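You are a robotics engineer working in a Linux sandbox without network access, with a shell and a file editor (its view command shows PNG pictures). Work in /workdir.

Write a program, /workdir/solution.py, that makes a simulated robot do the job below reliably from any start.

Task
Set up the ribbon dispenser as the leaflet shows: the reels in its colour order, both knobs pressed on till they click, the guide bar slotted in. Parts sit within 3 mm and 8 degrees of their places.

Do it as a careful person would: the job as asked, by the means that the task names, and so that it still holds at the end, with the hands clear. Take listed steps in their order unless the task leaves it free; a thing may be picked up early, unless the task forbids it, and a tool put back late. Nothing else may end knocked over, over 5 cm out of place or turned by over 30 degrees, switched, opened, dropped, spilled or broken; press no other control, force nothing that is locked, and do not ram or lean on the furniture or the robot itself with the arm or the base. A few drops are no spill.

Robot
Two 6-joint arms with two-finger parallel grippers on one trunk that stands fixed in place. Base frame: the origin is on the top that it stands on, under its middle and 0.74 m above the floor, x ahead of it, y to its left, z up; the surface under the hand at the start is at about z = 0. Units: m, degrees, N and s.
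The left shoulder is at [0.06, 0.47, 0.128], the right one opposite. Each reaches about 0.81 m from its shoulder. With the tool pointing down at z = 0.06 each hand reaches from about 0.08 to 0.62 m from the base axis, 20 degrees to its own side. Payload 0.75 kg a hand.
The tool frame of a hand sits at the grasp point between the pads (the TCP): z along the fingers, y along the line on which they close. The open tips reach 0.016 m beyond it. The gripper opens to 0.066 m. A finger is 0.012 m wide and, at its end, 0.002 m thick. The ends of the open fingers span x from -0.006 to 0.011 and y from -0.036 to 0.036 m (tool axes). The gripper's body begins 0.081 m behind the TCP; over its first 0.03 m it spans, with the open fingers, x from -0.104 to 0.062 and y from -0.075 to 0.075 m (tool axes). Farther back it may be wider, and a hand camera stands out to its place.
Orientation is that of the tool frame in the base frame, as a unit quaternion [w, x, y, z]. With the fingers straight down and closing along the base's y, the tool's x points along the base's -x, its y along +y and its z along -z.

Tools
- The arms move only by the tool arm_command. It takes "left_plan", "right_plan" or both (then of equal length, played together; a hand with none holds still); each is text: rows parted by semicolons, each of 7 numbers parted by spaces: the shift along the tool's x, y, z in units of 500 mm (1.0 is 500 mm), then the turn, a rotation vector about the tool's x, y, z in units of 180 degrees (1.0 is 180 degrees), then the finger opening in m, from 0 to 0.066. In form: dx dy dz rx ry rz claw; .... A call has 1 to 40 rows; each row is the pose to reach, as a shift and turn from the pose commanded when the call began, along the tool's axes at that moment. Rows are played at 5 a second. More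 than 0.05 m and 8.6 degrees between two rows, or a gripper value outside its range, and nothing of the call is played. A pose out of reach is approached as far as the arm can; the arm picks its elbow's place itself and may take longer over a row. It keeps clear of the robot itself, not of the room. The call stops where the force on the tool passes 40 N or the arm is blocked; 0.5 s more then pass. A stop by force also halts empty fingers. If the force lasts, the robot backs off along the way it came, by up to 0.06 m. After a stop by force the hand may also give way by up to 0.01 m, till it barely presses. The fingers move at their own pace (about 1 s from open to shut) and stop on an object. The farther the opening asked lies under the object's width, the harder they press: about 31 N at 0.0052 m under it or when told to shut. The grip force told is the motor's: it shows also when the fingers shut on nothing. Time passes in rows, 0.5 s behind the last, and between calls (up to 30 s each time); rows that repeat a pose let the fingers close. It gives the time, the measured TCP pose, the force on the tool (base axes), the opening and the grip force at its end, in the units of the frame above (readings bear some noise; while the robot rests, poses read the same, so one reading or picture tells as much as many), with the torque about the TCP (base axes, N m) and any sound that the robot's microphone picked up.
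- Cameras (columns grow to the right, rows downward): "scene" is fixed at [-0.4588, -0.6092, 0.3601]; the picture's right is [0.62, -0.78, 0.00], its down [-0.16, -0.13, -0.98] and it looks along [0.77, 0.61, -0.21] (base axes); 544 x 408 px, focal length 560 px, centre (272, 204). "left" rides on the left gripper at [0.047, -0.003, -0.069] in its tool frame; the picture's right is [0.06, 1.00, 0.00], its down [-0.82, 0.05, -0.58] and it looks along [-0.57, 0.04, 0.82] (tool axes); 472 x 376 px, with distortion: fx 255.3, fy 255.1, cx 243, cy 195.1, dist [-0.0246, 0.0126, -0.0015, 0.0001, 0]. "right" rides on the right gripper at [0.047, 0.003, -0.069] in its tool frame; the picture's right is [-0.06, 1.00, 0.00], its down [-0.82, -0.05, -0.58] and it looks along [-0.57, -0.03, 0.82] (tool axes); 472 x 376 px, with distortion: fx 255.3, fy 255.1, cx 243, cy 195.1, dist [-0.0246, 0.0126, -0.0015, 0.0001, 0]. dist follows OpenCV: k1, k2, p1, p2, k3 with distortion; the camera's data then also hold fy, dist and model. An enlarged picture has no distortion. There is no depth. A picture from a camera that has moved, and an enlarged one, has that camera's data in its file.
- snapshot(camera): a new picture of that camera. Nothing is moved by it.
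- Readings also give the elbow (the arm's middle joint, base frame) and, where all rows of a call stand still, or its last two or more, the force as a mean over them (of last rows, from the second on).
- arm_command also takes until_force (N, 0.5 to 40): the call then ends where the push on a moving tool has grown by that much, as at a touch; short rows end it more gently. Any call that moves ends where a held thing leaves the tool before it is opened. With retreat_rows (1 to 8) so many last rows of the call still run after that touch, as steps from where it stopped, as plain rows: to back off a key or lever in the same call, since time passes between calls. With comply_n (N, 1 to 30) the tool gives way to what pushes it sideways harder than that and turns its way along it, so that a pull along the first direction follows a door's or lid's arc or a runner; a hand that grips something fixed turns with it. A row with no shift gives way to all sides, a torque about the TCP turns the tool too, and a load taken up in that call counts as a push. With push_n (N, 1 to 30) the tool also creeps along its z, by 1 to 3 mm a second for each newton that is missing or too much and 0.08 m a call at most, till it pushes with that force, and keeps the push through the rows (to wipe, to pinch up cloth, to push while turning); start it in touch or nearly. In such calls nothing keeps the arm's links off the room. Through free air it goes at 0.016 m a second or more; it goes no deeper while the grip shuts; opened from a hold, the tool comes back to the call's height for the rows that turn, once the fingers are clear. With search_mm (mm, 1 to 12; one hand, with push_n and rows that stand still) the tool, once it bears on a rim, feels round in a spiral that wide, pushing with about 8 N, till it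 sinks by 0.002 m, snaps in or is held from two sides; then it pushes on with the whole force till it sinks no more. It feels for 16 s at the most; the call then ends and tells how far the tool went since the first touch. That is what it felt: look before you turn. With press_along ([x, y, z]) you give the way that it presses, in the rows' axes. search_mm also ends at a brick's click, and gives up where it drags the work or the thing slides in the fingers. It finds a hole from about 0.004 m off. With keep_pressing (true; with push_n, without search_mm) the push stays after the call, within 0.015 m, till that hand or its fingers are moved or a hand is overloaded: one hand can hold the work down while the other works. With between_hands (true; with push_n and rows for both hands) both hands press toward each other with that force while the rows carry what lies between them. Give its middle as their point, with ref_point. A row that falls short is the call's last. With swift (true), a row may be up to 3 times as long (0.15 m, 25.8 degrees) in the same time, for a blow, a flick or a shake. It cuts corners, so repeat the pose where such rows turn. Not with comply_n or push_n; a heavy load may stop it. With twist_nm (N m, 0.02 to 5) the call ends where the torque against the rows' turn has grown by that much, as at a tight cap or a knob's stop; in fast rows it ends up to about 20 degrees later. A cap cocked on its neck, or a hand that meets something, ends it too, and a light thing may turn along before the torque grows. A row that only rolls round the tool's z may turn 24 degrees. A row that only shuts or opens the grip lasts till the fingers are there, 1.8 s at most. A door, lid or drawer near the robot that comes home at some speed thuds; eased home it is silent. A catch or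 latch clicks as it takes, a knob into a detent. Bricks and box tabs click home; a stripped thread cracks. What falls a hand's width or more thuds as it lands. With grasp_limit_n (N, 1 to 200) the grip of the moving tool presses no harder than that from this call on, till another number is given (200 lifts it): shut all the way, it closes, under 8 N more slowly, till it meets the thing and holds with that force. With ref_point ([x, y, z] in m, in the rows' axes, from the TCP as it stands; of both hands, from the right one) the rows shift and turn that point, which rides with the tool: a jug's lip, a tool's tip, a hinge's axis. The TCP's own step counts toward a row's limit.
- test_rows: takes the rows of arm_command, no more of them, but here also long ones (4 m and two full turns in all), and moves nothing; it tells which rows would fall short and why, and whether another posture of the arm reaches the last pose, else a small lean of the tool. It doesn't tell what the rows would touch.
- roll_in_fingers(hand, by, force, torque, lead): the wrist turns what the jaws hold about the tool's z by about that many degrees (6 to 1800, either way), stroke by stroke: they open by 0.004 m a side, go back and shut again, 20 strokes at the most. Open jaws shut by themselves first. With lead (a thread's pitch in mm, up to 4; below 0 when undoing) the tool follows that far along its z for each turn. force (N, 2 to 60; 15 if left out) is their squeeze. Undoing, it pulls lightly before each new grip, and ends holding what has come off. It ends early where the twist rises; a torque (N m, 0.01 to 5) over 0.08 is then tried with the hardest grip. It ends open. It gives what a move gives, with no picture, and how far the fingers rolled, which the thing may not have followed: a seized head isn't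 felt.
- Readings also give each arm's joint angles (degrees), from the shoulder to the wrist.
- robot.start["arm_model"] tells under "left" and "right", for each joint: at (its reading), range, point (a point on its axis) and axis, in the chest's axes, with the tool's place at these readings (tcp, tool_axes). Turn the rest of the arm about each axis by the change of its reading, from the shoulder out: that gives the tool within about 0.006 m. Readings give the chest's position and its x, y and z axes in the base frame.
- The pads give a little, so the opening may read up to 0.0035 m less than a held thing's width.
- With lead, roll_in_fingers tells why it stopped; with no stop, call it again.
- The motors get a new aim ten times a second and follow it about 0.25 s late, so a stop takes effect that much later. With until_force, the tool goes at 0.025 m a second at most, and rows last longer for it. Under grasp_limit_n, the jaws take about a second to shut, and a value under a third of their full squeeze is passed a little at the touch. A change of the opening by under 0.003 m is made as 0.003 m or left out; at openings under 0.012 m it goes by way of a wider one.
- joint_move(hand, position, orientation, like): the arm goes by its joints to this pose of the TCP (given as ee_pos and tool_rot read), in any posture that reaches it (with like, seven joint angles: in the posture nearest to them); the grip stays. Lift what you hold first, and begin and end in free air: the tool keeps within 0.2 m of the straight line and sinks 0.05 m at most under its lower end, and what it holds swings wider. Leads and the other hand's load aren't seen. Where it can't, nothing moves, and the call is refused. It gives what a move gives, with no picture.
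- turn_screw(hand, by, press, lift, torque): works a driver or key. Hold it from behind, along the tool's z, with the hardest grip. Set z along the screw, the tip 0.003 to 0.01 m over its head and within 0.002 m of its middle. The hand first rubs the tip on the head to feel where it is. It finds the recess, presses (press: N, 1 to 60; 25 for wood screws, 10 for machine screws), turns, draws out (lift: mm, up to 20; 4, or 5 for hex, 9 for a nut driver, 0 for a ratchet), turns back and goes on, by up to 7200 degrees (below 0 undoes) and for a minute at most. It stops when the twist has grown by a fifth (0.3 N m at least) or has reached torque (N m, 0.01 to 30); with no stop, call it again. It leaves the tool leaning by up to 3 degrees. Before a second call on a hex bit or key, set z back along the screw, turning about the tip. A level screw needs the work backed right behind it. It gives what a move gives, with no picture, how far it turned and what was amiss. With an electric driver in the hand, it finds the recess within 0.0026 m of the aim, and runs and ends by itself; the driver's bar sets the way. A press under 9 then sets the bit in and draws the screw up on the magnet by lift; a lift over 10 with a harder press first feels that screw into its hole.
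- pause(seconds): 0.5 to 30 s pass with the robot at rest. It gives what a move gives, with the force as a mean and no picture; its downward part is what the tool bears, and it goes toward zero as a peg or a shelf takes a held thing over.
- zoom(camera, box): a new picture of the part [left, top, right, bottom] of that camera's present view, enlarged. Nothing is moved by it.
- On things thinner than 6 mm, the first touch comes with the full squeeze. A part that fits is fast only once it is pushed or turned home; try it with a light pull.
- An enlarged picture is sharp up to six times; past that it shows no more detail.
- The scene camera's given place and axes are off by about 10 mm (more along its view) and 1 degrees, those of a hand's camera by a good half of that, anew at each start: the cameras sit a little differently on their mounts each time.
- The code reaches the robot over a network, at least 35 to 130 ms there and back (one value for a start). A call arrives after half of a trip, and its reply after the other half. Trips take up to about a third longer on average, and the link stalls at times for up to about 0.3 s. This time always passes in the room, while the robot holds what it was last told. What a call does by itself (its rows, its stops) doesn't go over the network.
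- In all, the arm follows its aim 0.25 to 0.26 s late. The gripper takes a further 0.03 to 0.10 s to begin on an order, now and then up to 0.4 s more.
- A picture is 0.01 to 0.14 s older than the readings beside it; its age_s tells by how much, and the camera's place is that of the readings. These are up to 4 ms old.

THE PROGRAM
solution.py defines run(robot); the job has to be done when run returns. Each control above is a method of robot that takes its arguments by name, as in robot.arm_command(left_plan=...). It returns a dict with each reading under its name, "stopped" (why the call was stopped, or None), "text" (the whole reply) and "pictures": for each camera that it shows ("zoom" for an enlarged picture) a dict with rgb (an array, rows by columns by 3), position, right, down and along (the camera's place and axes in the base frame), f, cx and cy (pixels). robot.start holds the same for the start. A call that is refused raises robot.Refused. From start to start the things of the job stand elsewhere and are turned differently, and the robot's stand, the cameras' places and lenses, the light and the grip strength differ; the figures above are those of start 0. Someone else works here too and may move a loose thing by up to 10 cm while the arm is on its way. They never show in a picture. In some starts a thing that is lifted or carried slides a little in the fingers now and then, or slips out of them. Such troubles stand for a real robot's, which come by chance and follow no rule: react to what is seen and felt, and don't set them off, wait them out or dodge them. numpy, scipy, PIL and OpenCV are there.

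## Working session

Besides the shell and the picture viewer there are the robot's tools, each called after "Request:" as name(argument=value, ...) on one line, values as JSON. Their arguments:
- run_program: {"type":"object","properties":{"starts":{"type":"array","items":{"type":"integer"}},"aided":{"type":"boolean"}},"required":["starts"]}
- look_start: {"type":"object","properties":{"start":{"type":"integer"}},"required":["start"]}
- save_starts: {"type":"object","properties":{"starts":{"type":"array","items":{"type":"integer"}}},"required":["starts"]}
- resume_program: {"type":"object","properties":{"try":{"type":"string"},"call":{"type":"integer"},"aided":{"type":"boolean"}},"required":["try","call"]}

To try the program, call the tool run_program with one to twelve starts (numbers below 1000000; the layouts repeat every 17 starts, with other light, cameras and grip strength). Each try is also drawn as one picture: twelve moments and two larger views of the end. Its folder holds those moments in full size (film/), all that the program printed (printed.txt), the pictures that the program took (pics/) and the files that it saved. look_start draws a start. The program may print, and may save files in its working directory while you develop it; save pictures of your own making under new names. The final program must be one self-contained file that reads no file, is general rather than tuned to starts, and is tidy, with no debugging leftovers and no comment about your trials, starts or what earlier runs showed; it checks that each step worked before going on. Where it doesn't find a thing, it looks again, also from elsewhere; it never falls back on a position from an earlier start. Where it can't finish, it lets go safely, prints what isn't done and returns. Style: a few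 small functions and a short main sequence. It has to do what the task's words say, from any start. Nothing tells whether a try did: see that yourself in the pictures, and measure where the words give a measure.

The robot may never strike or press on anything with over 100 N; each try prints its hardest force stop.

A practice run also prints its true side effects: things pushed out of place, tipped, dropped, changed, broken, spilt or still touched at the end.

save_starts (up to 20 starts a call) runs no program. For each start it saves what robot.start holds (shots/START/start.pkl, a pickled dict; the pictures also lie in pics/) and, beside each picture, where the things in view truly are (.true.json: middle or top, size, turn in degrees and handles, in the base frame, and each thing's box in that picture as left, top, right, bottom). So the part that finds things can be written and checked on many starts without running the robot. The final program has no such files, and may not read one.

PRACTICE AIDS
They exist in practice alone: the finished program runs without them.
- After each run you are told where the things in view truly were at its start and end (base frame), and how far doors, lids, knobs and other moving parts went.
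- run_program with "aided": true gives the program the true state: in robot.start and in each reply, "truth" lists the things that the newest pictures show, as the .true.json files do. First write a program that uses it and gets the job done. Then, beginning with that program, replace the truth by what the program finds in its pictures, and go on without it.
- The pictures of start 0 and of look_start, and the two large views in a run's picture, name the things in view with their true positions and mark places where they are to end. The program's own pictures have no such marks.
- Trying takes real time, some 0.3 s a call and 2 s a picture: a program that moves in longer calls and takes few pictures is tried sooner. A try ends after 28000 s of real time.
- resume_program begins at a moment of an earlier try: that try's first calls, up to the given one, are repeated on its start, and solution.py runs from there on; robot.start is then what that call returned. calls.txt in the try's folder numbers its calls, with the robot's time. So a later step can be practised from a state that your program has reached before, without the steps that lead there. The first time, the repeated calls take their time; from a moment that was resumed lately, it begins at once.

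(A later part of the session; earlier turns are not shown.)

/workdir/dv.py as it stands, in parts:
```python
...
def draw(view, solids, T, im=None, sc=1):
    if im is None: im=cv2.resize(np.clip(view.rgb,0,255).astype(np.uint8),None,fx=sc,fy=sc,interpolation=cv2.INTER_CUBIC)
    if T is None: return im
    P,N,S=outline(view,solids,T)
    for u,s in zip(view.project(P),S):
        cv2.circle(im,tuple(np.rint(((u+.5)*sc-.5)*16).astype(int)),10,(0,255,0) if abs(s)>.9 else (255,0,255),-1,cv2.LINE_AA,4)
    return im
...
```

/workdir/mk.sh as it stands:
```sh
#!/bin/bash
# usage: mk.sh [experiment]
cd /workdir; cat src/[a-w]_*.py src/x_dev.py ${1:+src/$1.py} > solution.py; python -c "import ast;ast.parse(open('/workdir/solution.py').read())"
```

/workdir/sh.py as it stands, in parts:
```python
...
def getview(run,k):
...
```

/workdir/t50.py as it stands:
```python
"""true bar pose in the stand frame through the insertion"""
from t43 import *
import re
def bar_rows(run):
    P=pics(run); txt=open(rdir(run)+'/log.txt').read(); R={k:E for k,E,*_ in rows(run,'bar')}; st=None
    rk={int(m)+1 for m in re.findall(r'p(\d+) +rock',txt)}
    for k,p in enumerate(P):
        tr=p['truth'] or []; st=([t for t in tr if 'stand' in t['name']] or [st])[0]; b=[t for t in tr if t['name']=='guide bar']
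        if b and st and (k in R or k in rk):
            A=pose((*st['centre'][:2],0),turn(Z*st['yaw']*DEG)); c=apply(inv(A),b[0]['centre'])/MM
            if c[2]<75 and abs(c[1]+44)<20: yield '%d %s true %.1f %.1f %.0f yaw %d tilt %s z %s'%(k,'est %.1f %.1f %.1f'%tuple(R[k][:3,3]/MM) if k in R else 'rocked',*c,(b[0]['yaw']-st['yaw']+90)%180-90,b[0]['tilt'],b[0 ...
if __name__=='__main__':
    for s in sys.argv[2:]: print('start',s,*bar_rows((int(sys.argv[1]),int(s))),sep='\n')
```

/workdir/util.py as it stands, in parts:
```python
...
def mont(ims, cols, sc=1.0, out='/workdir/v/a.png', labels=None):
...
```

```bash
cd /workdir; grep -v miss runs/021_start64/log.txt | cut -c1-110 | head -50; python sh.py 21 64 3-14 -s 0.75 -c 4 | head
```

```text
 593s c12 p0 move guide bar right cost 2.4 pitch 0 False
 596s c14 p1   see 0.62 [ 2.1  6.2  0.  -0.  -0.   0. ]
 598s c16 p2   see 0.63 [ 1.3  2.6  0.   0.   0.  -0.2]
 604s c20 p2   grip 0.0051 [-0.3  0.4 -1.1  0.   0.1 -0.1]
 606s c22 p3   hold 0.54 [ 0.  0. -0.  0.  0.  0.]
 609s c24 p4   hold 0.55 [-0.  0.  0. -0.  0. -0.]
 609s c24 p4   stand 0.51 [-1.4  0.1 -0.3  0.4  0.4 -0. ]
 609s c24 p4   off [92.1  1.5]
 611s c26 p5   hold 0.50 [-0.7 -0.7  9.3  0.  -0.3  0.1]
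 611s c26 p5   stand 0.51 [ 0.1  0.1 -1.1  0.4  0.  -0.1]
 611s c26 p5   off [31.2  1.7]
 613s c29 p6   hold 0.82 [ 0.  0.  0.  0. -0.  0.]
 613s c29 p6   stand 0.53 [-0.1 -0.4  1.4 -0.9  0.2  0.1]
 613s c29 p6   off [26.9  1.3]
 615s c31 p7   hold 0.84 [ 0. -0.  0.  0. -0. -0.]
 615s c31 p7   stand 0.55 [ 0.2  0.3  0.1 -0.2  0.2  0. ]
 615s c31 p7   off [38.5  2.9]
 617s c34 p8   hold 0.82 [-0.  0.  0. -0.  0. -0.]
 617s c34 p8   stand 0.49 [ 0.1 -0.  -0.   0.1 -0.1  0.1]
 617s c34 p8   off [28.7  0.5]
 622s c35 p8   rock [28.4  6. ] [3.4, 6.2, 10.6]
 624s c37 p9   rock [26.8  2. ] [5.8, 12.8, -0.2]
 631s c40 p10   rock [16.2  2.5] [-2.7, -5.3, 2.5]
 638s c43 p11   rock [-1.2  1.5] [3.7, 8.9, -0.9]
 645s c49 p14   stand 0.55 [ 0.8 -0.3 -0.4 -0.4 -0.8 -0.2]
 645s c49 p14   inspect green reel 0.60 [-1.8  1.3]
 645s c49 p14   inspect blue reel 0.54 [0.3 0.8]
 645s c49 p14   inspect yellow reel 0.53 [-1.4  1. ]
 645s c49 p14   inspect pink reel 0.52 [0.2 0.8]
 645s c49 p14   inspect red reel 0.36 [-1.6  0.9]
 645s c49 p14   inspect purple reel 0.32 [0.  1.3]
 645s c49 p14   inspect knob 0.72 [-0.6  0.5]
 645s c49 p14   inspect knob 0.59 [0.4 0.6]
 645s c49 p14   inspect guide bar 0.40 [0.1 1.2]
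 645s c49 p14 SAVE
```

View /workdir/v/a.png

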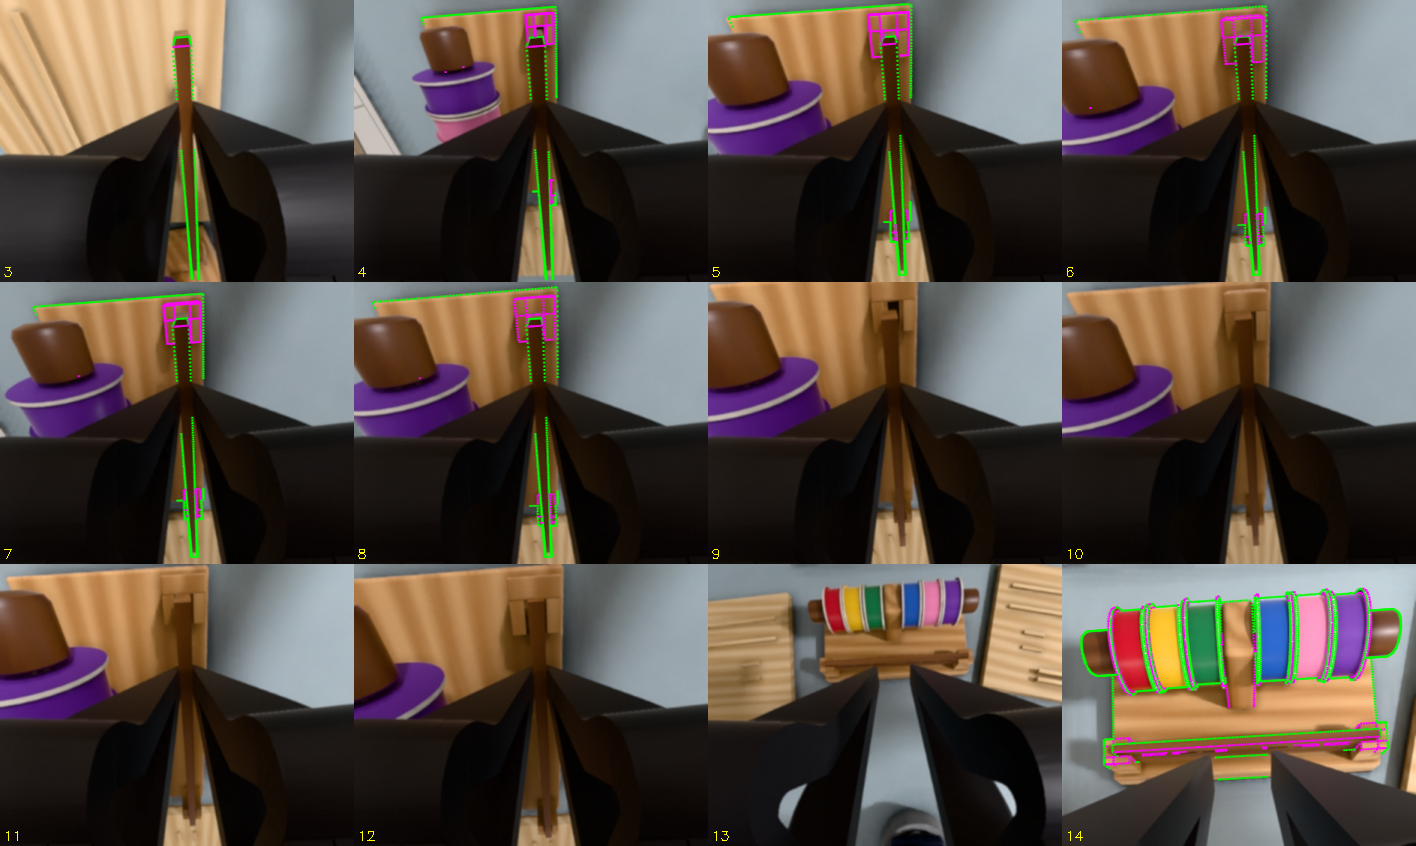

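```bash
cd /workdir && ./mk.sh && cp -r src old/src_022 && df -h /workdir | tail -1 && du -sh runs
```

```text
/dev/vda        252G   13G   69G  16% /
12G	runs
```

Request:
run_program(starts=[68,69,70,71,72,73,74,75,76,77], aided=true)

```text
start 68: the program ran to its end; ended at 1050 s after 832 calls; force stops 0; side effects: none; picture: runs/022_start68/film.png
truly, at the start (base frame, m): dispenser stand middle [0.293, 0.051, 0.051], turned -88.0 degrees; ribbon reel middle [0.375, 0.476, 0.042], turned 132.0 degrees; ribbon reel middle [0.377, -0.143, 0.042], turned -49.0 degrees; ribbon reel middle [0.238, 0.474, 0.042], turned -138.0 degrees; ribbon reel middle [0.3, -0.414, 0.011], turned 129.0 degrees; ribbon reel middle [0.357, -0.264, 0.042], turned 176.0 degrees; guide bar middle [0.184, -0.219, 0.028], turned -95.0 degrees; end knob middle [0.257, 0.294, 0.029], turned -2.0 degrees; end knob middle [0.245, -0.155, 0.029], turned 175.0 degrees; ribbon dispenser leaflet middle [0.519, 0.061, 0.133], turned -91.0 degrees; reel and bar board middle [0.263, -0.226, 0.013], turned -95.0 degrees; reel board middle [0.285, 0.362, 0.01], turned -93.0 degrees
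truly, at the end (base frame, m): dispenser stand middle [0.295, 0.052, 0.051], turned -88.0 degrees; ribbon reel middle [0.308, 0.122, 0.083], turned -89.0 degrees; ribbon reel middle [0.308, 0.098, 0.083], turned -88.0 degrees; ribbon reel middle [0.309, 0.074, 0.083], turned 92.0 degrees; ribbon reel middle [0.311, 0.029, 0.083], turned 92.0 degrees; ribbon reel middle [0.311, 0.007, 0.083], turned 92.0 degrees; ribbon reel middle [0.312, -0.017, 0.083], turned 92.0 degrees; guide bar middle [0.278, 0.052, 0.027], turned -88.0 degrees; end knob middle [0.307, 0.147, 0.084], turned -178.0 degrees; end knob middle [0.313, -0.042, 0.084], turned 2.0 degrees; reel board middle [0.285, 0.362, 0.01], turned -93.0 degrees; reel and bar board middle [0.263, -0.226, 0.013], turned -95.0 degrees; ribbon dispenser leaflet middle [0.519, 0.061, 0.133], turned -91.0 degrees
Trying again: the grip on the guide bar failed
Trying again: no grip on the guide bar
Trying again: no grip on the guide bar
Trying again: no grip on the guide bar
Trying again: no grip on the guide bar
Trying again: no grip on the guide bar
Trying again: no grip on the guide bar
Trying again: no grip on the guide bar
Trying again: no grip on the guide bar
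Trying again: no grip on the guide bar
Trying again: no grip on the guide bar
Trying again: no grip on the guide bar
Not done: no grip on the guide bar; the guide bar is not in its place

start 69: the program ran to its end; ended at 746 s after 542 calls; force stops 0; side effects: none; picture: runs/022_start69/film.png
truly, at the start (base frame, m): dispenser stand middle [0.296, 0.065, 0.051], turned 174.0 degrees; ribbon reel middle [0.39, 0.402, 0.042], turned -51.0 degrees; ribbon reel middle [0.243, -0.304, 0.042], turned -34.0 degrees; ribbon reel middle [0.25, 0.406, 0.042], turned -180.0 degrees; ribbon reel middle [0.253, -0.137, 0.042], turned 65.0 degrees; ribbon reel middle [0.428, 0.295, 0.011], turned -115.0 degrees; ribbon reel middle [0.411, -0.146, 0.021], turned -170.0 degrees; guide bar middle [0.195, -0.27, 0.028], turned -90.0 degrees; end knob middle [0.24, 0.256, 0.029], turned -11.0 degrees; end knob middle [0.251, -0.2, 0.029], turned 180.0 degrees; reel and bar board middle [0.275, -0.27, 0.013], turned -90.0 degrees; ribbon dispenser leaflet middle [0.529, -0.006, 0.133], turned -90.0 degrees; reel board middle [0.277, 0.32, 0.01], turned -101.0 degrees
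truly, at the end (base frame, m): dispenser stand middle [0.294, 0.066, 0.051], turned 174.0 degrees; ribbon reel middle [0.363, 0.044, 0.083], turned -5.0 degrees; ribbon reel middle [0.34, 0.046, 0.083], turned -6.0 degrees; ribbon reel middle [0.317, 0.049, 0.083], turned 175.0 degrees; ribbon reel middle [0.27, 0.053, 0.083], turned -5.0 degrees; ribbon reel middle [0.247, 0.055, 0.083], turned -6.0 degrees; ribbon reel middle [0.222, 0.058, 0.083], turned 174.0 degrees; guide bar middle [0.299, 0.11, 0.045], turned -5.0 degrees; end knob middle [0.199, 0.06, 0.084], turned 85.0 degrees; end knob middle [0.387, 0.042, 0.084], turned 84.0 degrees; reel board middle [0.273, 0.321, 0.01], turned -102.0 degrees; reel and bar board middle [0.274, -0.27, 0.013], turned -90.0 degrees
Trying again: the pink reel is not where it was
The dispenser is set up.

start 70: the program ran to its end; ended at 626 s after 502 calls; force stops 0; side effects: none; picture: runs/022_start70/film.png
truly, at the start (base frame, m): dispenser stand middle [0.286, 0.023, 0.051], turned -46.0 degrees; ribbon reel middle [0.294, 0.413, 0.042], turned -75.0 degrees; ribbon reel middle [0.311, -0.328, 0.042], turned -62.0 degrees; ribbon reel middle [0.452, 0.208, 0.011], turned 149.0 degrees; ribbon reel middle [0.314, -0.569, 0.027], turned 172.0 degrees; ribbon reel middle [0.416, 0.379, 0.042], turned 180.0 degrees; ribbon reel middle [0.424, -0.288, 0.042], turned 34.0 degrees; guide bar middle [0.249, -0.258, 0.028], turned -92.0 degrees; end knob middle [0.286, 0.238, 0.029], turned -1.0 degrees; end knob middle [0.307, -0.19, 0.029], turned 177.0 degrees; reel and bar board middle [0.329, -0.261, 0.013], turned -92.0 degrees; reel board middle [0.312, 0.307, 0.01], turned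 -91.0 degrees; ribbon dispenser leaflet middle [0.575, 0.042, 0.133], turned -91.0 degrees
truly, at the end (base frame, m): dispenser stand middle [0.287, 0.021, 0.051], turned -47.0 degrees; ribbon reel middle [0.249, 0.084, 0.083], turned -46.0 degrees; ribbon reel middle [0.264, 0.067, 0.083], turned -46.0 degrees; ribbon reel middle [0.282, 0.049, 0.083], turned -47.0 degrees; ribbon reel middle [0.313, 0.015, 0.083], turned -47.0 degrees; ribbon reel middle [0.33, -0.002, 0.083], turned -47.0 degrees; ribbon reel middle [0.345, -0.018, 0.083], turned -47.0 degrees; guide bar middle [0.255, -0.008, 0.045], turned -47.0 degrees; end knob middle [0.233, 0.101, 0.084], turned 43.0 degrees; end knob middle [0.363, -0.037, 0.084], turned 43.0 degrees; reel and bar board middle [0.329, -0.261, 0.013], turned -92.0 degrees; reel board middle [0.309, 0.307, 0.01], turned -92.0 degrees
The dispenser is set up.

start 71: the program ran to its end; ended at 656 s after 540 calls; force stops 0; side effects: none; picture: runs/022_start71/film.png
truly, at the start (base frame, m): dispenser stand middle [0.291, 0.003, 0.051], turned 170.0 degrees; ribbon reel middle [0.414, 0.421, 0.011], turned 36.0 degrees; ribbon reel middle [0.477, -0.413, 0.042], turned 32.0 degrees; ribbon reel middle [0.349, 0.343, 0.042], turned -12.0 degrees; ribbon reel middle [0.373, -0.345, 0.042], turned -179.0 degrees; ribbon reel middle [0.459, 0.243, 0.042], turned 39.0 degrees; ribbon reel middle [0.498, -0.208, 0.024], turned 45.0 degrees; guide bar middle [0.29, -0.306, 0.028], turned -86.0 degrees; end knob middle [0.338, 0.182, 0.029], turned -2.0 degrees; end knob middle [0.34, -0.232, 0.029], turned -176.0 degrees; reel and bar board middle [0.37, -0.299, 0.013], turned -86.0 degrees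; reel board middle [0.365, 0.251, 0.01], turned -92.0 degrees
truly, at the end (base frame, m): dispenser stand middle [0.291, 0.003, 0.051], turned 170.0 degrees; ribbon reel middle [0.357, -0.024, 0.083], turned 170.0 degrees; ribbon reel middle [0.334, -0.02, 0.083], turned -10.0 degrees; ribbon reel middle [0.31, -0.016, 0.083], turned -10.0 degrees; ribbon reel middle [0.266, -0.007, 0.083], turned 170.0 degrees; ribbon reel middle [0.244, -0.003, 0.083], turned -10.0 degrees; ribbon reel middle [0.22, 0.001, 0.083], turned 170.0 degrees; guide bar middle [0.299, 0.047, 0.045], turned -10.0 degrees; end knob middle [0.195, 0.005, 0.084], turned 80.0 degrees; end knob middle [0.381, -0.029, 0.084], turned 80.0 degrees; reel board middle [0.365, 0.251, 0.01], turned -92.0 degrees; reel and bar board middle [0.37, -0.299, 0.013], turned -86.0 degrees
The dispenser is set up.

start 72: the program ran to its end; ended at 795 s after 611 calls; force stops 0; side effects: none; picture: runs/022_start72/film.png
truly, at the start (base frame, m): dispenser stand middle [0.288, 0.023, 0.051], turned 111.0 degrees; ribbon reel middle [0.282, 0.433, 0.042], turned 133.0 degrees; ribbon reel middle [0.383, -0.326, 0.042], turned 96.0 degrees; ribbon reel middle [0.451, 0.229, 0.011], turned -44.0 degrees; ribbon reel middle [0.462, -0.242, 0.011], turned -48.0 degrees; ribbon reel middle [0.468, 0.375, 0.011], turned 141.0 degrees; ribbon reel middle [0.446, -0.192, 0.011], turned 85.0 degrees; guide bar middle [0.223, -0.283, 0.028], turned -94.0 degrees; end knob middle [0.284, 0.261, 0.029], turned -5.0 degrees; end knob middle [0.283, -0.217, 0.029], turned 176.0 degrees; reel and bar board middle [0.303, -0.288, 0.013], turned -94.0 degrees; ribbon dispenser leaflet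 middle [0.571, 0.031, 0.133], turned -91.0 degrees; reel board middle [0.314, 0.328, 0.01], turned -95.0 degrees
truly, at the end (base frame, m): dispenser stand middle [0.289, 0.024, 0.051], turned 111.0 degrees; ribbon reel middle [0.3, -0.046, 0.083], turned 111.0 degrees; ribbon reel middle [0.292, -0.024, 0.083], turned 111.0 degrees; ribbon reel middle [0.284, -0.003, 0.083], turned 111.0 degrees; ribbon reel middle [0.267, 0.039, 0.083], turned 111.0 degrees; ribbon reel middle [0.258, 0.062, 0.083], turned 111.0 degrees; ribbon reel middle [0.25, 0.084, 0.083], turned 111.0 degrees; guide bar middle [0.33, 0.04, 0.045], turned -69.0 degrees; end knob middle [0.241, 0.107, 0.084], turned -159.0 degrees; end knob middle [0.309, -0.069, 0.084], turned 21.0 degrees; reel board middle [0.314, 0.328, 0.01], turned -95.0 degrees; reel and bar board middle [0.302, -0.288, 0.013], turned -94.0 degrees
The dispenser is set up.

start 73: the program ran to its end; ended at 612 s after 478 calls; force stops 0; side effects: none; picture: runs/022_start73/film.png
truly, at the start (base frame, m): dispenser stand middle [0.253, -0.005, 0.051], turned 26.0 degrees; ribbon reel middle [0.383, 0.297, 0.044], turned 27.0 degrees; ribbon reel middle [0.4, -0.284, 0.042], turned -1.0 degrees; ribbon reel middle [0.295, 0.395, 0.042], turned -124.0 degrees; ribbon reel middle [0.349, -0.401, 0.042], turned 88.0 degrees; ribbon reel middle [0.418, 0.224, 0.042], turned 159.0 degrees; ribbon reel middle [0.317, -0.314, 0.042], turned -178.0 degrees; guide bar middle [0.227, -0.288, 0.028], turned -92.0 degrees; end knob middle [0.307, 0.23, 0.029], turned -5.0 degrees; end knob middle [0.284, -0.22, 0.029], turned 178.0 degrees; ribbon dispenser leaflet middle [0.58, 0.0, 0.133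], turned -90.0 degrees; reel and bar board middle [0.307, -0.291, 0.013], turned -92.0 degrees; reel board middle [0.337, 0.297, 0.01], turned -95.0 degrees
truly, at the end (base frame, m): dispenser stand middle [0.252, -0.007, 0.051], turned 25.0 degrees; ribbon reel middle [0.182, -0.024, 0.083], turned -154.0 degrees; ribbon reel middle [0.205, -0.013, 0.083], turned -155.0 degrees; ribbon reel middle [0.225, -0.003, 0.083], turned 25.0 degrees; ribbon reel middle [0.266, 0.017, 0.083], turned 25.0 degrees; ribbon reel middle [0.288, 0.027, 0.083], turned 25.0 degrees; ribbon reel middle [0.309, 0.037, 0.083], turned -155.0 degrees; guide bar middle [0.271, -0.046, 0.045], turned -154.0 degrees; end knob middle [0.331, 0.048, 0.084], turned 115.0 degrees; end knob middle [0.161, -0.034, 0.084], turned -64.0 degrees; reel and bar board middle [0.306, -0.291, 0.013], turned -92.0 degrees; reel board middle [0.337, 0.297, 0.01], turned -95.0 degrees
The dispenser is set up.

start 74: the program ran to its end; ended at 702 s after 540 calls; force stops 0; side effects: none; picture: runs/022_start74/film.png
truly, at the start (base frame, m): dispenser stand middle [0.303, 0.016, 0.051], turned 167.0 degrees; ribbon reel middle [0.325, 0.481, 0.042], turned -130.0 degrees; ribbon reel middle [0.472, -0.28, 0.042], turned -9.0 degrees; ribbon reel middle [0.332, 0.247, 0.042], turned -84.0 degrees; ribbon reel middle [0.356, -0.234, 0.042], turned 102.0 degrees; ribbon reel middle [0.427, 0.409, 0.042], turned -175.0 degrees; ribbon reel middle [0.367, -0.319, 0.042], turned 136.0 degrees; guide bar middle [0.298, -0.27, 0.028], turned -82.0 degrees; end knob middle [0.331, 0.286, 0.029], turned 4.0 degrees; end knob middle [0.344, -0.194, 0.029], turned -173.0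 degrees; reel and bar board middle [0.378, -0.26, 0.013], turned -82.0 degrees; ribbon dispenser leaflet middle [0.621, 0.02, 0.133], turned -90.0 degrees; reel board middle [0.351, 0.357, 0.01], turned -87.0 degrees
truly, at the end (base frame, m): dispenser stand middle [0.298, 0.023, 0.051], turned 167.0 degrees; ribbon reel middle [0.363, -0.008, 0.083], turned -13.0 degrees; ribbon reel middle [0.341, -0.002, 0.083], turned -13.0 degrees; ribbon reel middle [0.317, 0.003, 0.083], turned -13.0 degrees; ribbon reel middle [0.273, 0.014, 0.083], turned -13.0 degrees; ribbon reel middle [0.25, 0.019, 0.083], turned -13.0 degrees; ribbon reel middle [0.226, 0.025, 0.083], turned -13.0 degrees; guide bar middle [0.309, 0.066, 0.045], turned 167.0 degrees; end knob middle [0.203, 0.03, 0.084], turned -103.0 degrees; end knob middle [0.387, -0.013, 0.084], turned 77.0 degrees; reel board middle [0.351, 0.357, 0.01], turned -87.0 degrees; reel and bar board middle [0.378, -0.26, 0.013], turned -82.0 degrees
Trying again: the stand is not where it was
The dispenser is set up.

start 75: the program ran to its end; ended at 657 s after 480 calls; force stops 0; side effects: none; picture: runs/022_start75/film.png
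truly, at the start (base frame, m): dispenser stand middle [0.282, 0.036, 0.051], turned 30.0 degrees; ribbon reel middle [0.44, 0.429, 0.042], turned -130.0 degrees; ribbon reel middle [0.293, -0.336, 0.042], turned 134.0 degrees; ribbon reel middle [0.378, -0.508, 0.027], turned -12.0 degrees; ribbon reel middle [0.406, 0.331, 0.042], turned -65.0 degrees; ribbon reel middle [0.37, -0.145, 0.042], turned -90.0 degrees; guide bar middle [0.245, -0.22, 0.028], turned -90.0 degrees; end knob middle [0.284, 0.284, 0.029], turned -9.0 degrees; end knob middle [0.301, -0.15, 0.029], turned 180.0 degrees; reel and bar board middle [0.325, -0.22, 0.013], turned -90.0 degrees; ribbon dispenser leaflet middle [0.57, 0.046, 0.133], turned -92.0 degrees; reel board middle [0.319, 0.349, 0.01], turned -99.0 degrees
truly, at the end (base frame, m): dispenser stand middle [0.281, 0.037, 0.051], turned 31.0 degrees; ribbon reel middle [0.213, 0.013, 0.083], turned 31.0 degrees; ribbon reel middle [0.233, 0.026, 0.083], turned 31.0 degrees; ribbon reel middle [0.254, 0.038, 0.083], turned 31.0 degrees; ribbon reel middle [0.293, 0.061, 0.083], turned 30.0 degrees; ribbon reel middle [0.313, 0.073, 0.083], turned 30.0 degrees; ribbon reel middle [0.333, 0.085, 0.083], turned -149.0 degrees; guide bar middle [0.304, -0.001, 0.045], turned -149.0 degrees; end knob middle [0.355, 0.098, 0.084], turned 121.0 degrees; end knob middle [0.192, 0.001, 0.084], turned -59.0 degrees; reel board middle [0.319, 0.349, 0.01], turned -99.0 degrees; reel and bar board middle [0.325, -0.22, 0.013], turned -90.0 degrees
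The dispenser is set up.

start 76: the program ran to its end; ended at 592 s after 502 calls; force stops 0; side effects: none; picture: runs/022_start76/film.png
truly, at the start (base frame, m): dispenser stand middle [0.28, 0.051, 0.051], turned -95.0 degrees; ribbon reel middle [0.344, 0.483, 0.042], turned 132.0 degrees; ribbon reel middle [0.259, -0.223, 0.042], turned 66.0 degrees; ribbon reel middle [0.383, 0.395, 0.042], turned 168.0 degrees; ribbon reel middle [0.432, -0.305, 0.011], turned 2.0 degrees; ribbon reel middle [0.262, 0.478, 0.042], turned -56.0 degrees; ribbon reel middle [0.541, -0.255, 0.027], turned 95.0 degrees; guide bar middle [0.2, -0.229, 0.028], turned -94.0 degrees; end knob middle [0.24, 0.295, 0.029], turned -9.0 degrees; end knob middle [0.26, -0.163, 0.029], turned 176.0 degrees; ribbon dispenser leaflet middle [0.525, 0.065, 0.133], turned -90.0 degrees; reel and bar board middle [0.28, -0.234, 0.013], turned -94.0 degrees; reel board middle [0.276, 0.359, 0.01], turned -100.0 degrees
truly, at the end (base frame, m): dispenser stand middle [0.282, 0.056, 0.051], turned -94.0 degrees; ribbon reel middle [0.302, 0.125, 0.083], turned 86.0 degrees; ribbon reel middle [0.301, 0.102, 0.083], turned 86.0 degrees; ribbon reel middle [0.299, 0.077, 0.083], turned 86.0 degrees; ribbon reel middle [0.296, 0.032, 0.083], turned 86.0 degrees; ribbon reel middle [0.294, 0.007, 0.083], turned -94.0 degrees; ribbon reel middle [0.292, -0.015, 0.083], turned 86.0 degrees; guide bar middle [0.238, 0.058, 0.045], turned -94.0 degrees; end knob middle [0.304, 0.149, 0.084], turned -4.0 degrees; end knob middle [0.291, -0.04, 0.084], turned 176.0 degrees; reel board middle [0.271, 0.36, 0.01], turned -101.0 degrees; reel and bar board middle [0.276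, -0.233, 0.013], turned -93.0 degrees; ribbon dispenser leaflet middle [0.525, 0.065, 0.133], turned -90.0 degrees
The dispenser is set up.

start 77: the program ran to its end; ended at 689 s after 598 calls; force stops 0; side effects: none; picture: runs/022_start77/film.png
truly, at the start (base frame, m): dispenser stand middle [0.333, 0.063, 0.051], turned -52.0 degrees; ribbon reel middle [0.444, -0.314, 0.042], turned -18.0 degrees; ribbon reel middle [0.478, 0.282, 0.042], turned 3.0 degrees; ribbon reel middle [0.336, -0.342, 0.042], turned 177.0 degrees; ribbon reel middle [0.46, 0.361, 0.042], turned -164.0 degrees; ribbon reel middle [0.455, -0.144, 0.042], turned 126.0 degrees; guide bar middle [0.269, -0.234, 0.028], turned -99.0 degrees; end knob middle [0.338, 0.305, 0.029], turned 11.0 degrees; end knob middle [0.335, -0.174, 0.029], turned 171.0 degrees; reel and bar board middle [0.348, -0.246, 0.013], turned -99.0 degrees; ribbon dispenser leaflet middle [0.622, 0.066, 0.133], turned -90.0 degrees; reel board middle [0.349, 0.378, 0.01], turned -79.0 degrees
truly, at the end (base frame, m): dispenser stand middle [0.335, 0.066, 0.051], turned -50.0 degrees; ribbon reel middle [0.302, 0.13, 0.083], turned 130.0 degrees; ribbon reel middle [0.317, 0.111, 0.083], turned 130.0 degrees; ribbon reel middle [0.332, 0.093, 0.083], turned -50.0 degrees; ribbon reel middle [0.361, 0.057, 0.083], turned -50.0 degrees; ribbon reel middle [0.376, 0.04, 0.083], turned 130.0 degrees; ribbon reel middle [0.391, 0.021, 0.083], turned 130.0 degrees; guide bar middle [0.301, 0.038, 0.045], turned -50.0 degrees; end knob middle [0.286, 0.148, 0.084], turned -140.0 degrees; end knob middle [0.407, 0.003, 0.084], turned 40.0 degrees; reel and bar board middle [0.348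, -0.246, 0.013], turned -99.0 degrees; reel board middle [0.348, 0.378, 0.01], turned -79.0 degrees
The dispenser is set up.
```

```bash
cd /workdir; for s in 68 69 70 71 72 73 74 75 76 77; do echo -n "$s moves: "; grep -c " move " runs/022_start$s/log.txt | tr '\n' ' '; grep "inspect guide" runs/022_start$s/log.txt | awk '{printf "%s %s %s %s| ", $7,$8,$9,$10}' | cut -c1-150; echo; done; awk '/move guide/{f=1} f' runs/022_start68/log.txt | grep -v "miss\|inspect .* reel\|inspect knob" | cut -c1-120 | head -60; python t50.py 22 68 | head -20
```

```text
68 moves: 12 
69 moves: 13 0.68 [0.8 0.3] | 

70 moves: 10 0.53 [0.7 0.5] | 

71 moves: 12 0.67 [1. 0.6] | 

72 moves: 13 0.63 [0.4 0.6] | 

73 moves: 9 0.57 [0.7 0.3] | 

74 moves: 11 0.61 [0.8 0.5] | 

75 moves: 10 0.54 [0.6 0.6] | 

76 moves: 10 0.63 [0.4 0.5] | 

77 moves: 11 0.54 [0.8 0.6] | 

 595s c487 p241 move guide bar right cost 2.8 pitch 0 False
 598s c489 p242   see 0.65 [-0.6 -0.9  0.   0.   0.   0.1]
 600s c491 p243   see 0.56 [-0.2 -1.6  0.  -0.  -0.  -0.1]
 602s c493 p243   grip 0.0049 [ 0.8 -0.5 -0.8 -0.2  0.3 -0.1]
 604s c495 p244   hold 0.64 [-0. -0.  0.  0.  0. -0.]
 607s c497 p245   hold 0.65 [ 0.  0. -0. -0.  0. -0.]
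 607s c497 p245   stand 0.60 [-1.3 -0.2  0.2  0.1  0.7  0.1]
 607s c497 p245   off [87.6  0.7]
 609s c499 p246   hold 0.60 [ 0.  0.  0.  0.  0. -0.]
 609s c499 p246   stand 0.51 [-0.3  0.1  0.  -0.   0.   0. ]
 609s c499 p246   off [38.5  0.4]
 611s c502 p247   hold 0.56 [ 0.  0.  0.  0. -0.  0.]
 611s c502 p247   stand 0.47 [ 0.4 -0.5  0.5 -0.2 -0.2 -0.2]
 611s c502 p247   off [27.   0.5]
 616s c503 p247   rock [28.6  5.6] [-5.4, -10.5, 4.4]
 617s c505 p248   rock [30.2  4. ] [4.7, 13.3, 2.0]
 624s c508 p249   rock [19.4  3.7] [-5.6, -13.4, 7.0]
 630s c511 p250   rock [24.2  3. ] [1.1, 2.5, 16.7]
 637s c517 p253   stand 0.64 [ 1.   2.  -0.5  0.4 -0.6 -0.1]
 637s c517 p253 SAVE
 655s c525 p256 move guide bar left cost 4.7 pitch 0 False
 660s c527 p257   see 0.26 [ 3.5  7.4  0.  -0.   0.1 -2.1]
 661s c529 p258   see 0.33 [ 1.3  2.2  0.  -0.   0.  -0.1]
 667s c533 p258   grip 0.0 [ 1.   1.5 -2.2  0.3 -0.1  0.1]
 667s c533 p258 TROUBLE the grip on the guide bar failed
 696s c558 p270   stand 0.53 [ 0.5  1.1 -1.1  0.2 -0.2  0. ]
 696s c558 p270 found guide bar 0.43 [ 0.275  0.04   0.022 -0.036  0.998  0.058]
 706s c560 p271 TROUBLE no grip on the guide bar
 734s c584 p283   stand 0.54 [ 1.9  0.8 -1.1  0.3 -0.4  0. ]
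 739s c586 p284 TROUBLE no grip on the guide bar
 768s c611 p296   stand 0.54 [ 2.   0.8 -1.2  0.  -0.4  0.1]
 772s c613 p297 TROUBLE no grip on the guide bar
 802s c638 p309   stand 0.56 [ 1.7  1.1 -0.9  0.3 -0.4 -0.1]
 806s c640 p310 TROUBLE no grip on the guide bar
 834s c664 p322   stand 0.53 [ 1.7  0.9 -1.3  0.2 -0.3  0.1]
 839s c666 p323 TROUBLE no grip on the guide bar
 866s c690 p335   stand 0.56 [ 1.5  1.2 -1.2  0.3 -0.3  0. ]
 871s c692 p336 TROUBLE no grip on the guide bar
 901s c717 p348   stand 0.53 [ 1.4  0.6 -1.5  0.  -0.4 -0.1]
 906s c719 p349 TROUBLE no grip on the guide bar
 934s c743 p361   stand 0.53 [ 1.1  1.1 -1.3  0.3 -0.2  0. ]
 939s c745 p362 TROUBLE no grip on the guide bar
 968s c770 p374   stand 0.53 [ 1.2  0.5 -1.2  0.1 -0.3  0.2]
 973s c772 p375 TROUBLE no grip on the guide bar
1002s c797 p387   stand 0.54 [ 1.7  1.  -1.1  0.2 -0.5  0.1]
1007s c799 p388 TROUBLE no grip on the guide bar
1037s c824 p400   stand 0.54 [ 1.3  0.5 -1.5  0.1 -0.4  0. ]
1042s c826 p401 TROUBLE no grip on the guide bar
start
68
247 est -0.5 -44.2 71.8 true -0.5 -44.0 74 yaw 0 tilt 2 z [0.058, 0.089]
248 rocked true -5.6 -44.8 67 yaw 0 tilt 1 z [0.052, 0.082]
249 rocked true -2.6 -45.9 68 yaw 0 tilt 2 z [0.052, 0.083]
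250 rocked true -0.6 -46.0 65 yaw 0 tilt 0 z [0.052, 0.078]
251 rocked true -1.6 -46.0 65 yaw 0 tilt 0 z [0.052, 0.078]
```

```bash
cd /workdir && cat > t56.py <<'E'
from sh import *
ims=[]; run=(int(sys.argv[1]),int(sys.argv[2])); K=list(map(int,sys.argv[3:])); lo=[]
for k in K:
    v,S=getview(run,k); v.rgb=255*(v.rgb/255)**0.7; im=draw(v,None,sc=2.4)
    for t,T in S: draw(v,t,T,im,2.4)
    ims.append(im[:330,440:720]); lo.append(im[570:900,470:750])
mont(ims+lo,len(K),labels=K+K)
E
python t56.py 22 68 247 248 249 250 251; python t50.py 22 69 70 71 72 73 74 75 76 77 | grep -B1 -A0 "rocked" | cut -c1-90 | head -60
```

```text
235 est -0.1 -43.7 71.3 true -0.4 -44.3 70 yaw 1 tilt 0 z [0.057, 0.083]
236 rocked true -3.4 -44.6 65 yaw 1 tilt 3 z [0.047, 0.082]
237 rocked true 0.7 -45.2 64 yaw 1 tilt 2 z [0.046, 0.081]
238 rocked true 0.6 -44.2 53 yaw 0 tilt 1 z [0.039, 0.068]
239 rocked true -0.5 -43.3 48 yaw 0 tilt 2 z [0.032, 0.064]
--
235 est -0.2 -44.7 70.9 true 0.8 -44.5 72 yaw 0 tilt 1 z [0.058, 0.087]
236 rocked true -0.6 -43.2 65 yaw 0 tilt 2 z [0.049, 0.082]
237 rocked true 0.1 -43.9 66 yaw 0 tilt 2 z [0.049, 0.082]
238 rocked true 0.1 -43.9 57 yaw 0 tilt 1 z [0.041, 0.073]
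239 rocked true -0.6 -43.2 46 yaw 0 tilt 0 z [0.032, 0.059]
--
260 est 0.1 -43.6 71.4 true 4.5 -42.9 74 yaw 0 tilt 1 z [0.06, 0.088]
261 rocked true 0.6 -43.6 66 yaw -1 tilt 3 z [0.048, 0.085]
262 rocked true 0.7 -44.5 69 yaw 0 tilt 3 z [0.05, 0.087]
263 rocked true -0.2 -44.7 60 yaw 0 tilt 0 z [0.046, 0.073]
264 rocked true -0.4 -43.7 45 yaw 0 tilt 0 z [0.032, 0.058]
--
289 est -0.3 -44.9 69.8 true -0.1 -44.9 70 yaw 0 tilt 1 z [0.055, 0.084]
290 rocked true 2.5 -43.8 62 yaw 0 tilt 2 z [0.045, 0.079]
291 rocked true -0.7 -43.7 62 yaw 0 tilt 2 z [0.045, 0.078]
292 rocked true 0.2 -44.0 55 yaw 0 tilt 1 z [0.039, 0.07]
293 rocked true 0.2 -44.0 45 yaw 0 tilt 0 z [0.032, 0.058]
--
228 est 0.6 -44.7 71.1 true -0.6 -43.9 69 yaw 1 tilt 1 z [0.054, 0.084]
229 rocked true 1.6 -43.8 62 yaw 0 tilt 1 z [0.047, 0.077]
230 rocked true 0.3 -44.3 64 yaw 0 tilt 2 z [0.048, 0.08]
231 rocked true 0.7 -43.4 53 yaw 1 tilt 2 z [0.037, 0.07]
232 rocked true 0.7 -43.4 45 yaw 1 tilt 0 z [0.032, 0.058]
--
250 est -0.4 -44.6 71.4 true -4.0 -45.0 73 yaw 0 tilt 1 z [0.059, 0.087]
251 rocked true -0.1 -44.1 66 yaw 0 tilt 2 z [0.049, 0.083]
252 rocked true -1.3 -43.4 66 yaw 0 tilt 3 z [0.047, 0.084]
253 rocked true -0.1 -44.1 59 yaw 0 tilt 1 z [0.045, 0.072]
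254 rocked true -1.0 -44.4 45 yaw 0 tilt 0 z [0.032, 0.058]
--
223 est 0.2 -43.7 71.0 true 0.1 -44.4 71 yaw 0 tilt 0 z [0.058, 0.084]
224 rocked true 2.4 -44.6 63 yaw 0 tilt 2 z [0.046, 0.079]
225 rocked true -0.9 -46.1 65 yaw -1 tilt 3 z [0.047, 0.082]
226 rocked true 0.1 -44.4 54 yaw 0 tilt 1 z [0.039, 0.068]
227 rocked true 0.1 -44.4 45 yaw 0 tilt 0 z [0.032, 0.058]
--
76
64 rocked true 290.0 -61.9 28 yaw 0 tilt 0 z [0.015, 0.041]
--
244 est -0.0 -43.2 70.8 true 0.1 -44.1 72 yaw 0 tilt 0 z [0.059, 0.086]
245 rocked true -1.9 -44.2 65 yaw 0 tilt 2 z [0.048, 0.082]
246 rocked true 1.1 -44.0 68 yaw 0 tilt 2 z [0.051, 0.085]
247 rocked true 1.1 -45.0 56 yaw 0 tilt 1 z [0.041, 0.07]
248 rocked true 1.1 -45.0 46 yaw 0 tilt 0 z [0.032, 0.059]
--
291 est 0.2 -43.9 71.4 true -0.4 -44.0 72 yaw -1 tilt 0 z [0.058, 0.085]
292 rocked true -4.0 -43.6 67 yaw 0 tilt 2 z [0.05, 0.084]
293 rocked true -3.2 -44.3 67 yaw 0 tilt 2 z [0.05, 0.084]
294 rocked true 0.4 -44.7 57 yaw 0 tilt 1 z [0.042, 0.072]
295 rocked true -0.4 -44.0 49 yaw 0 tilt 2 z [0.032, 0.067]
```

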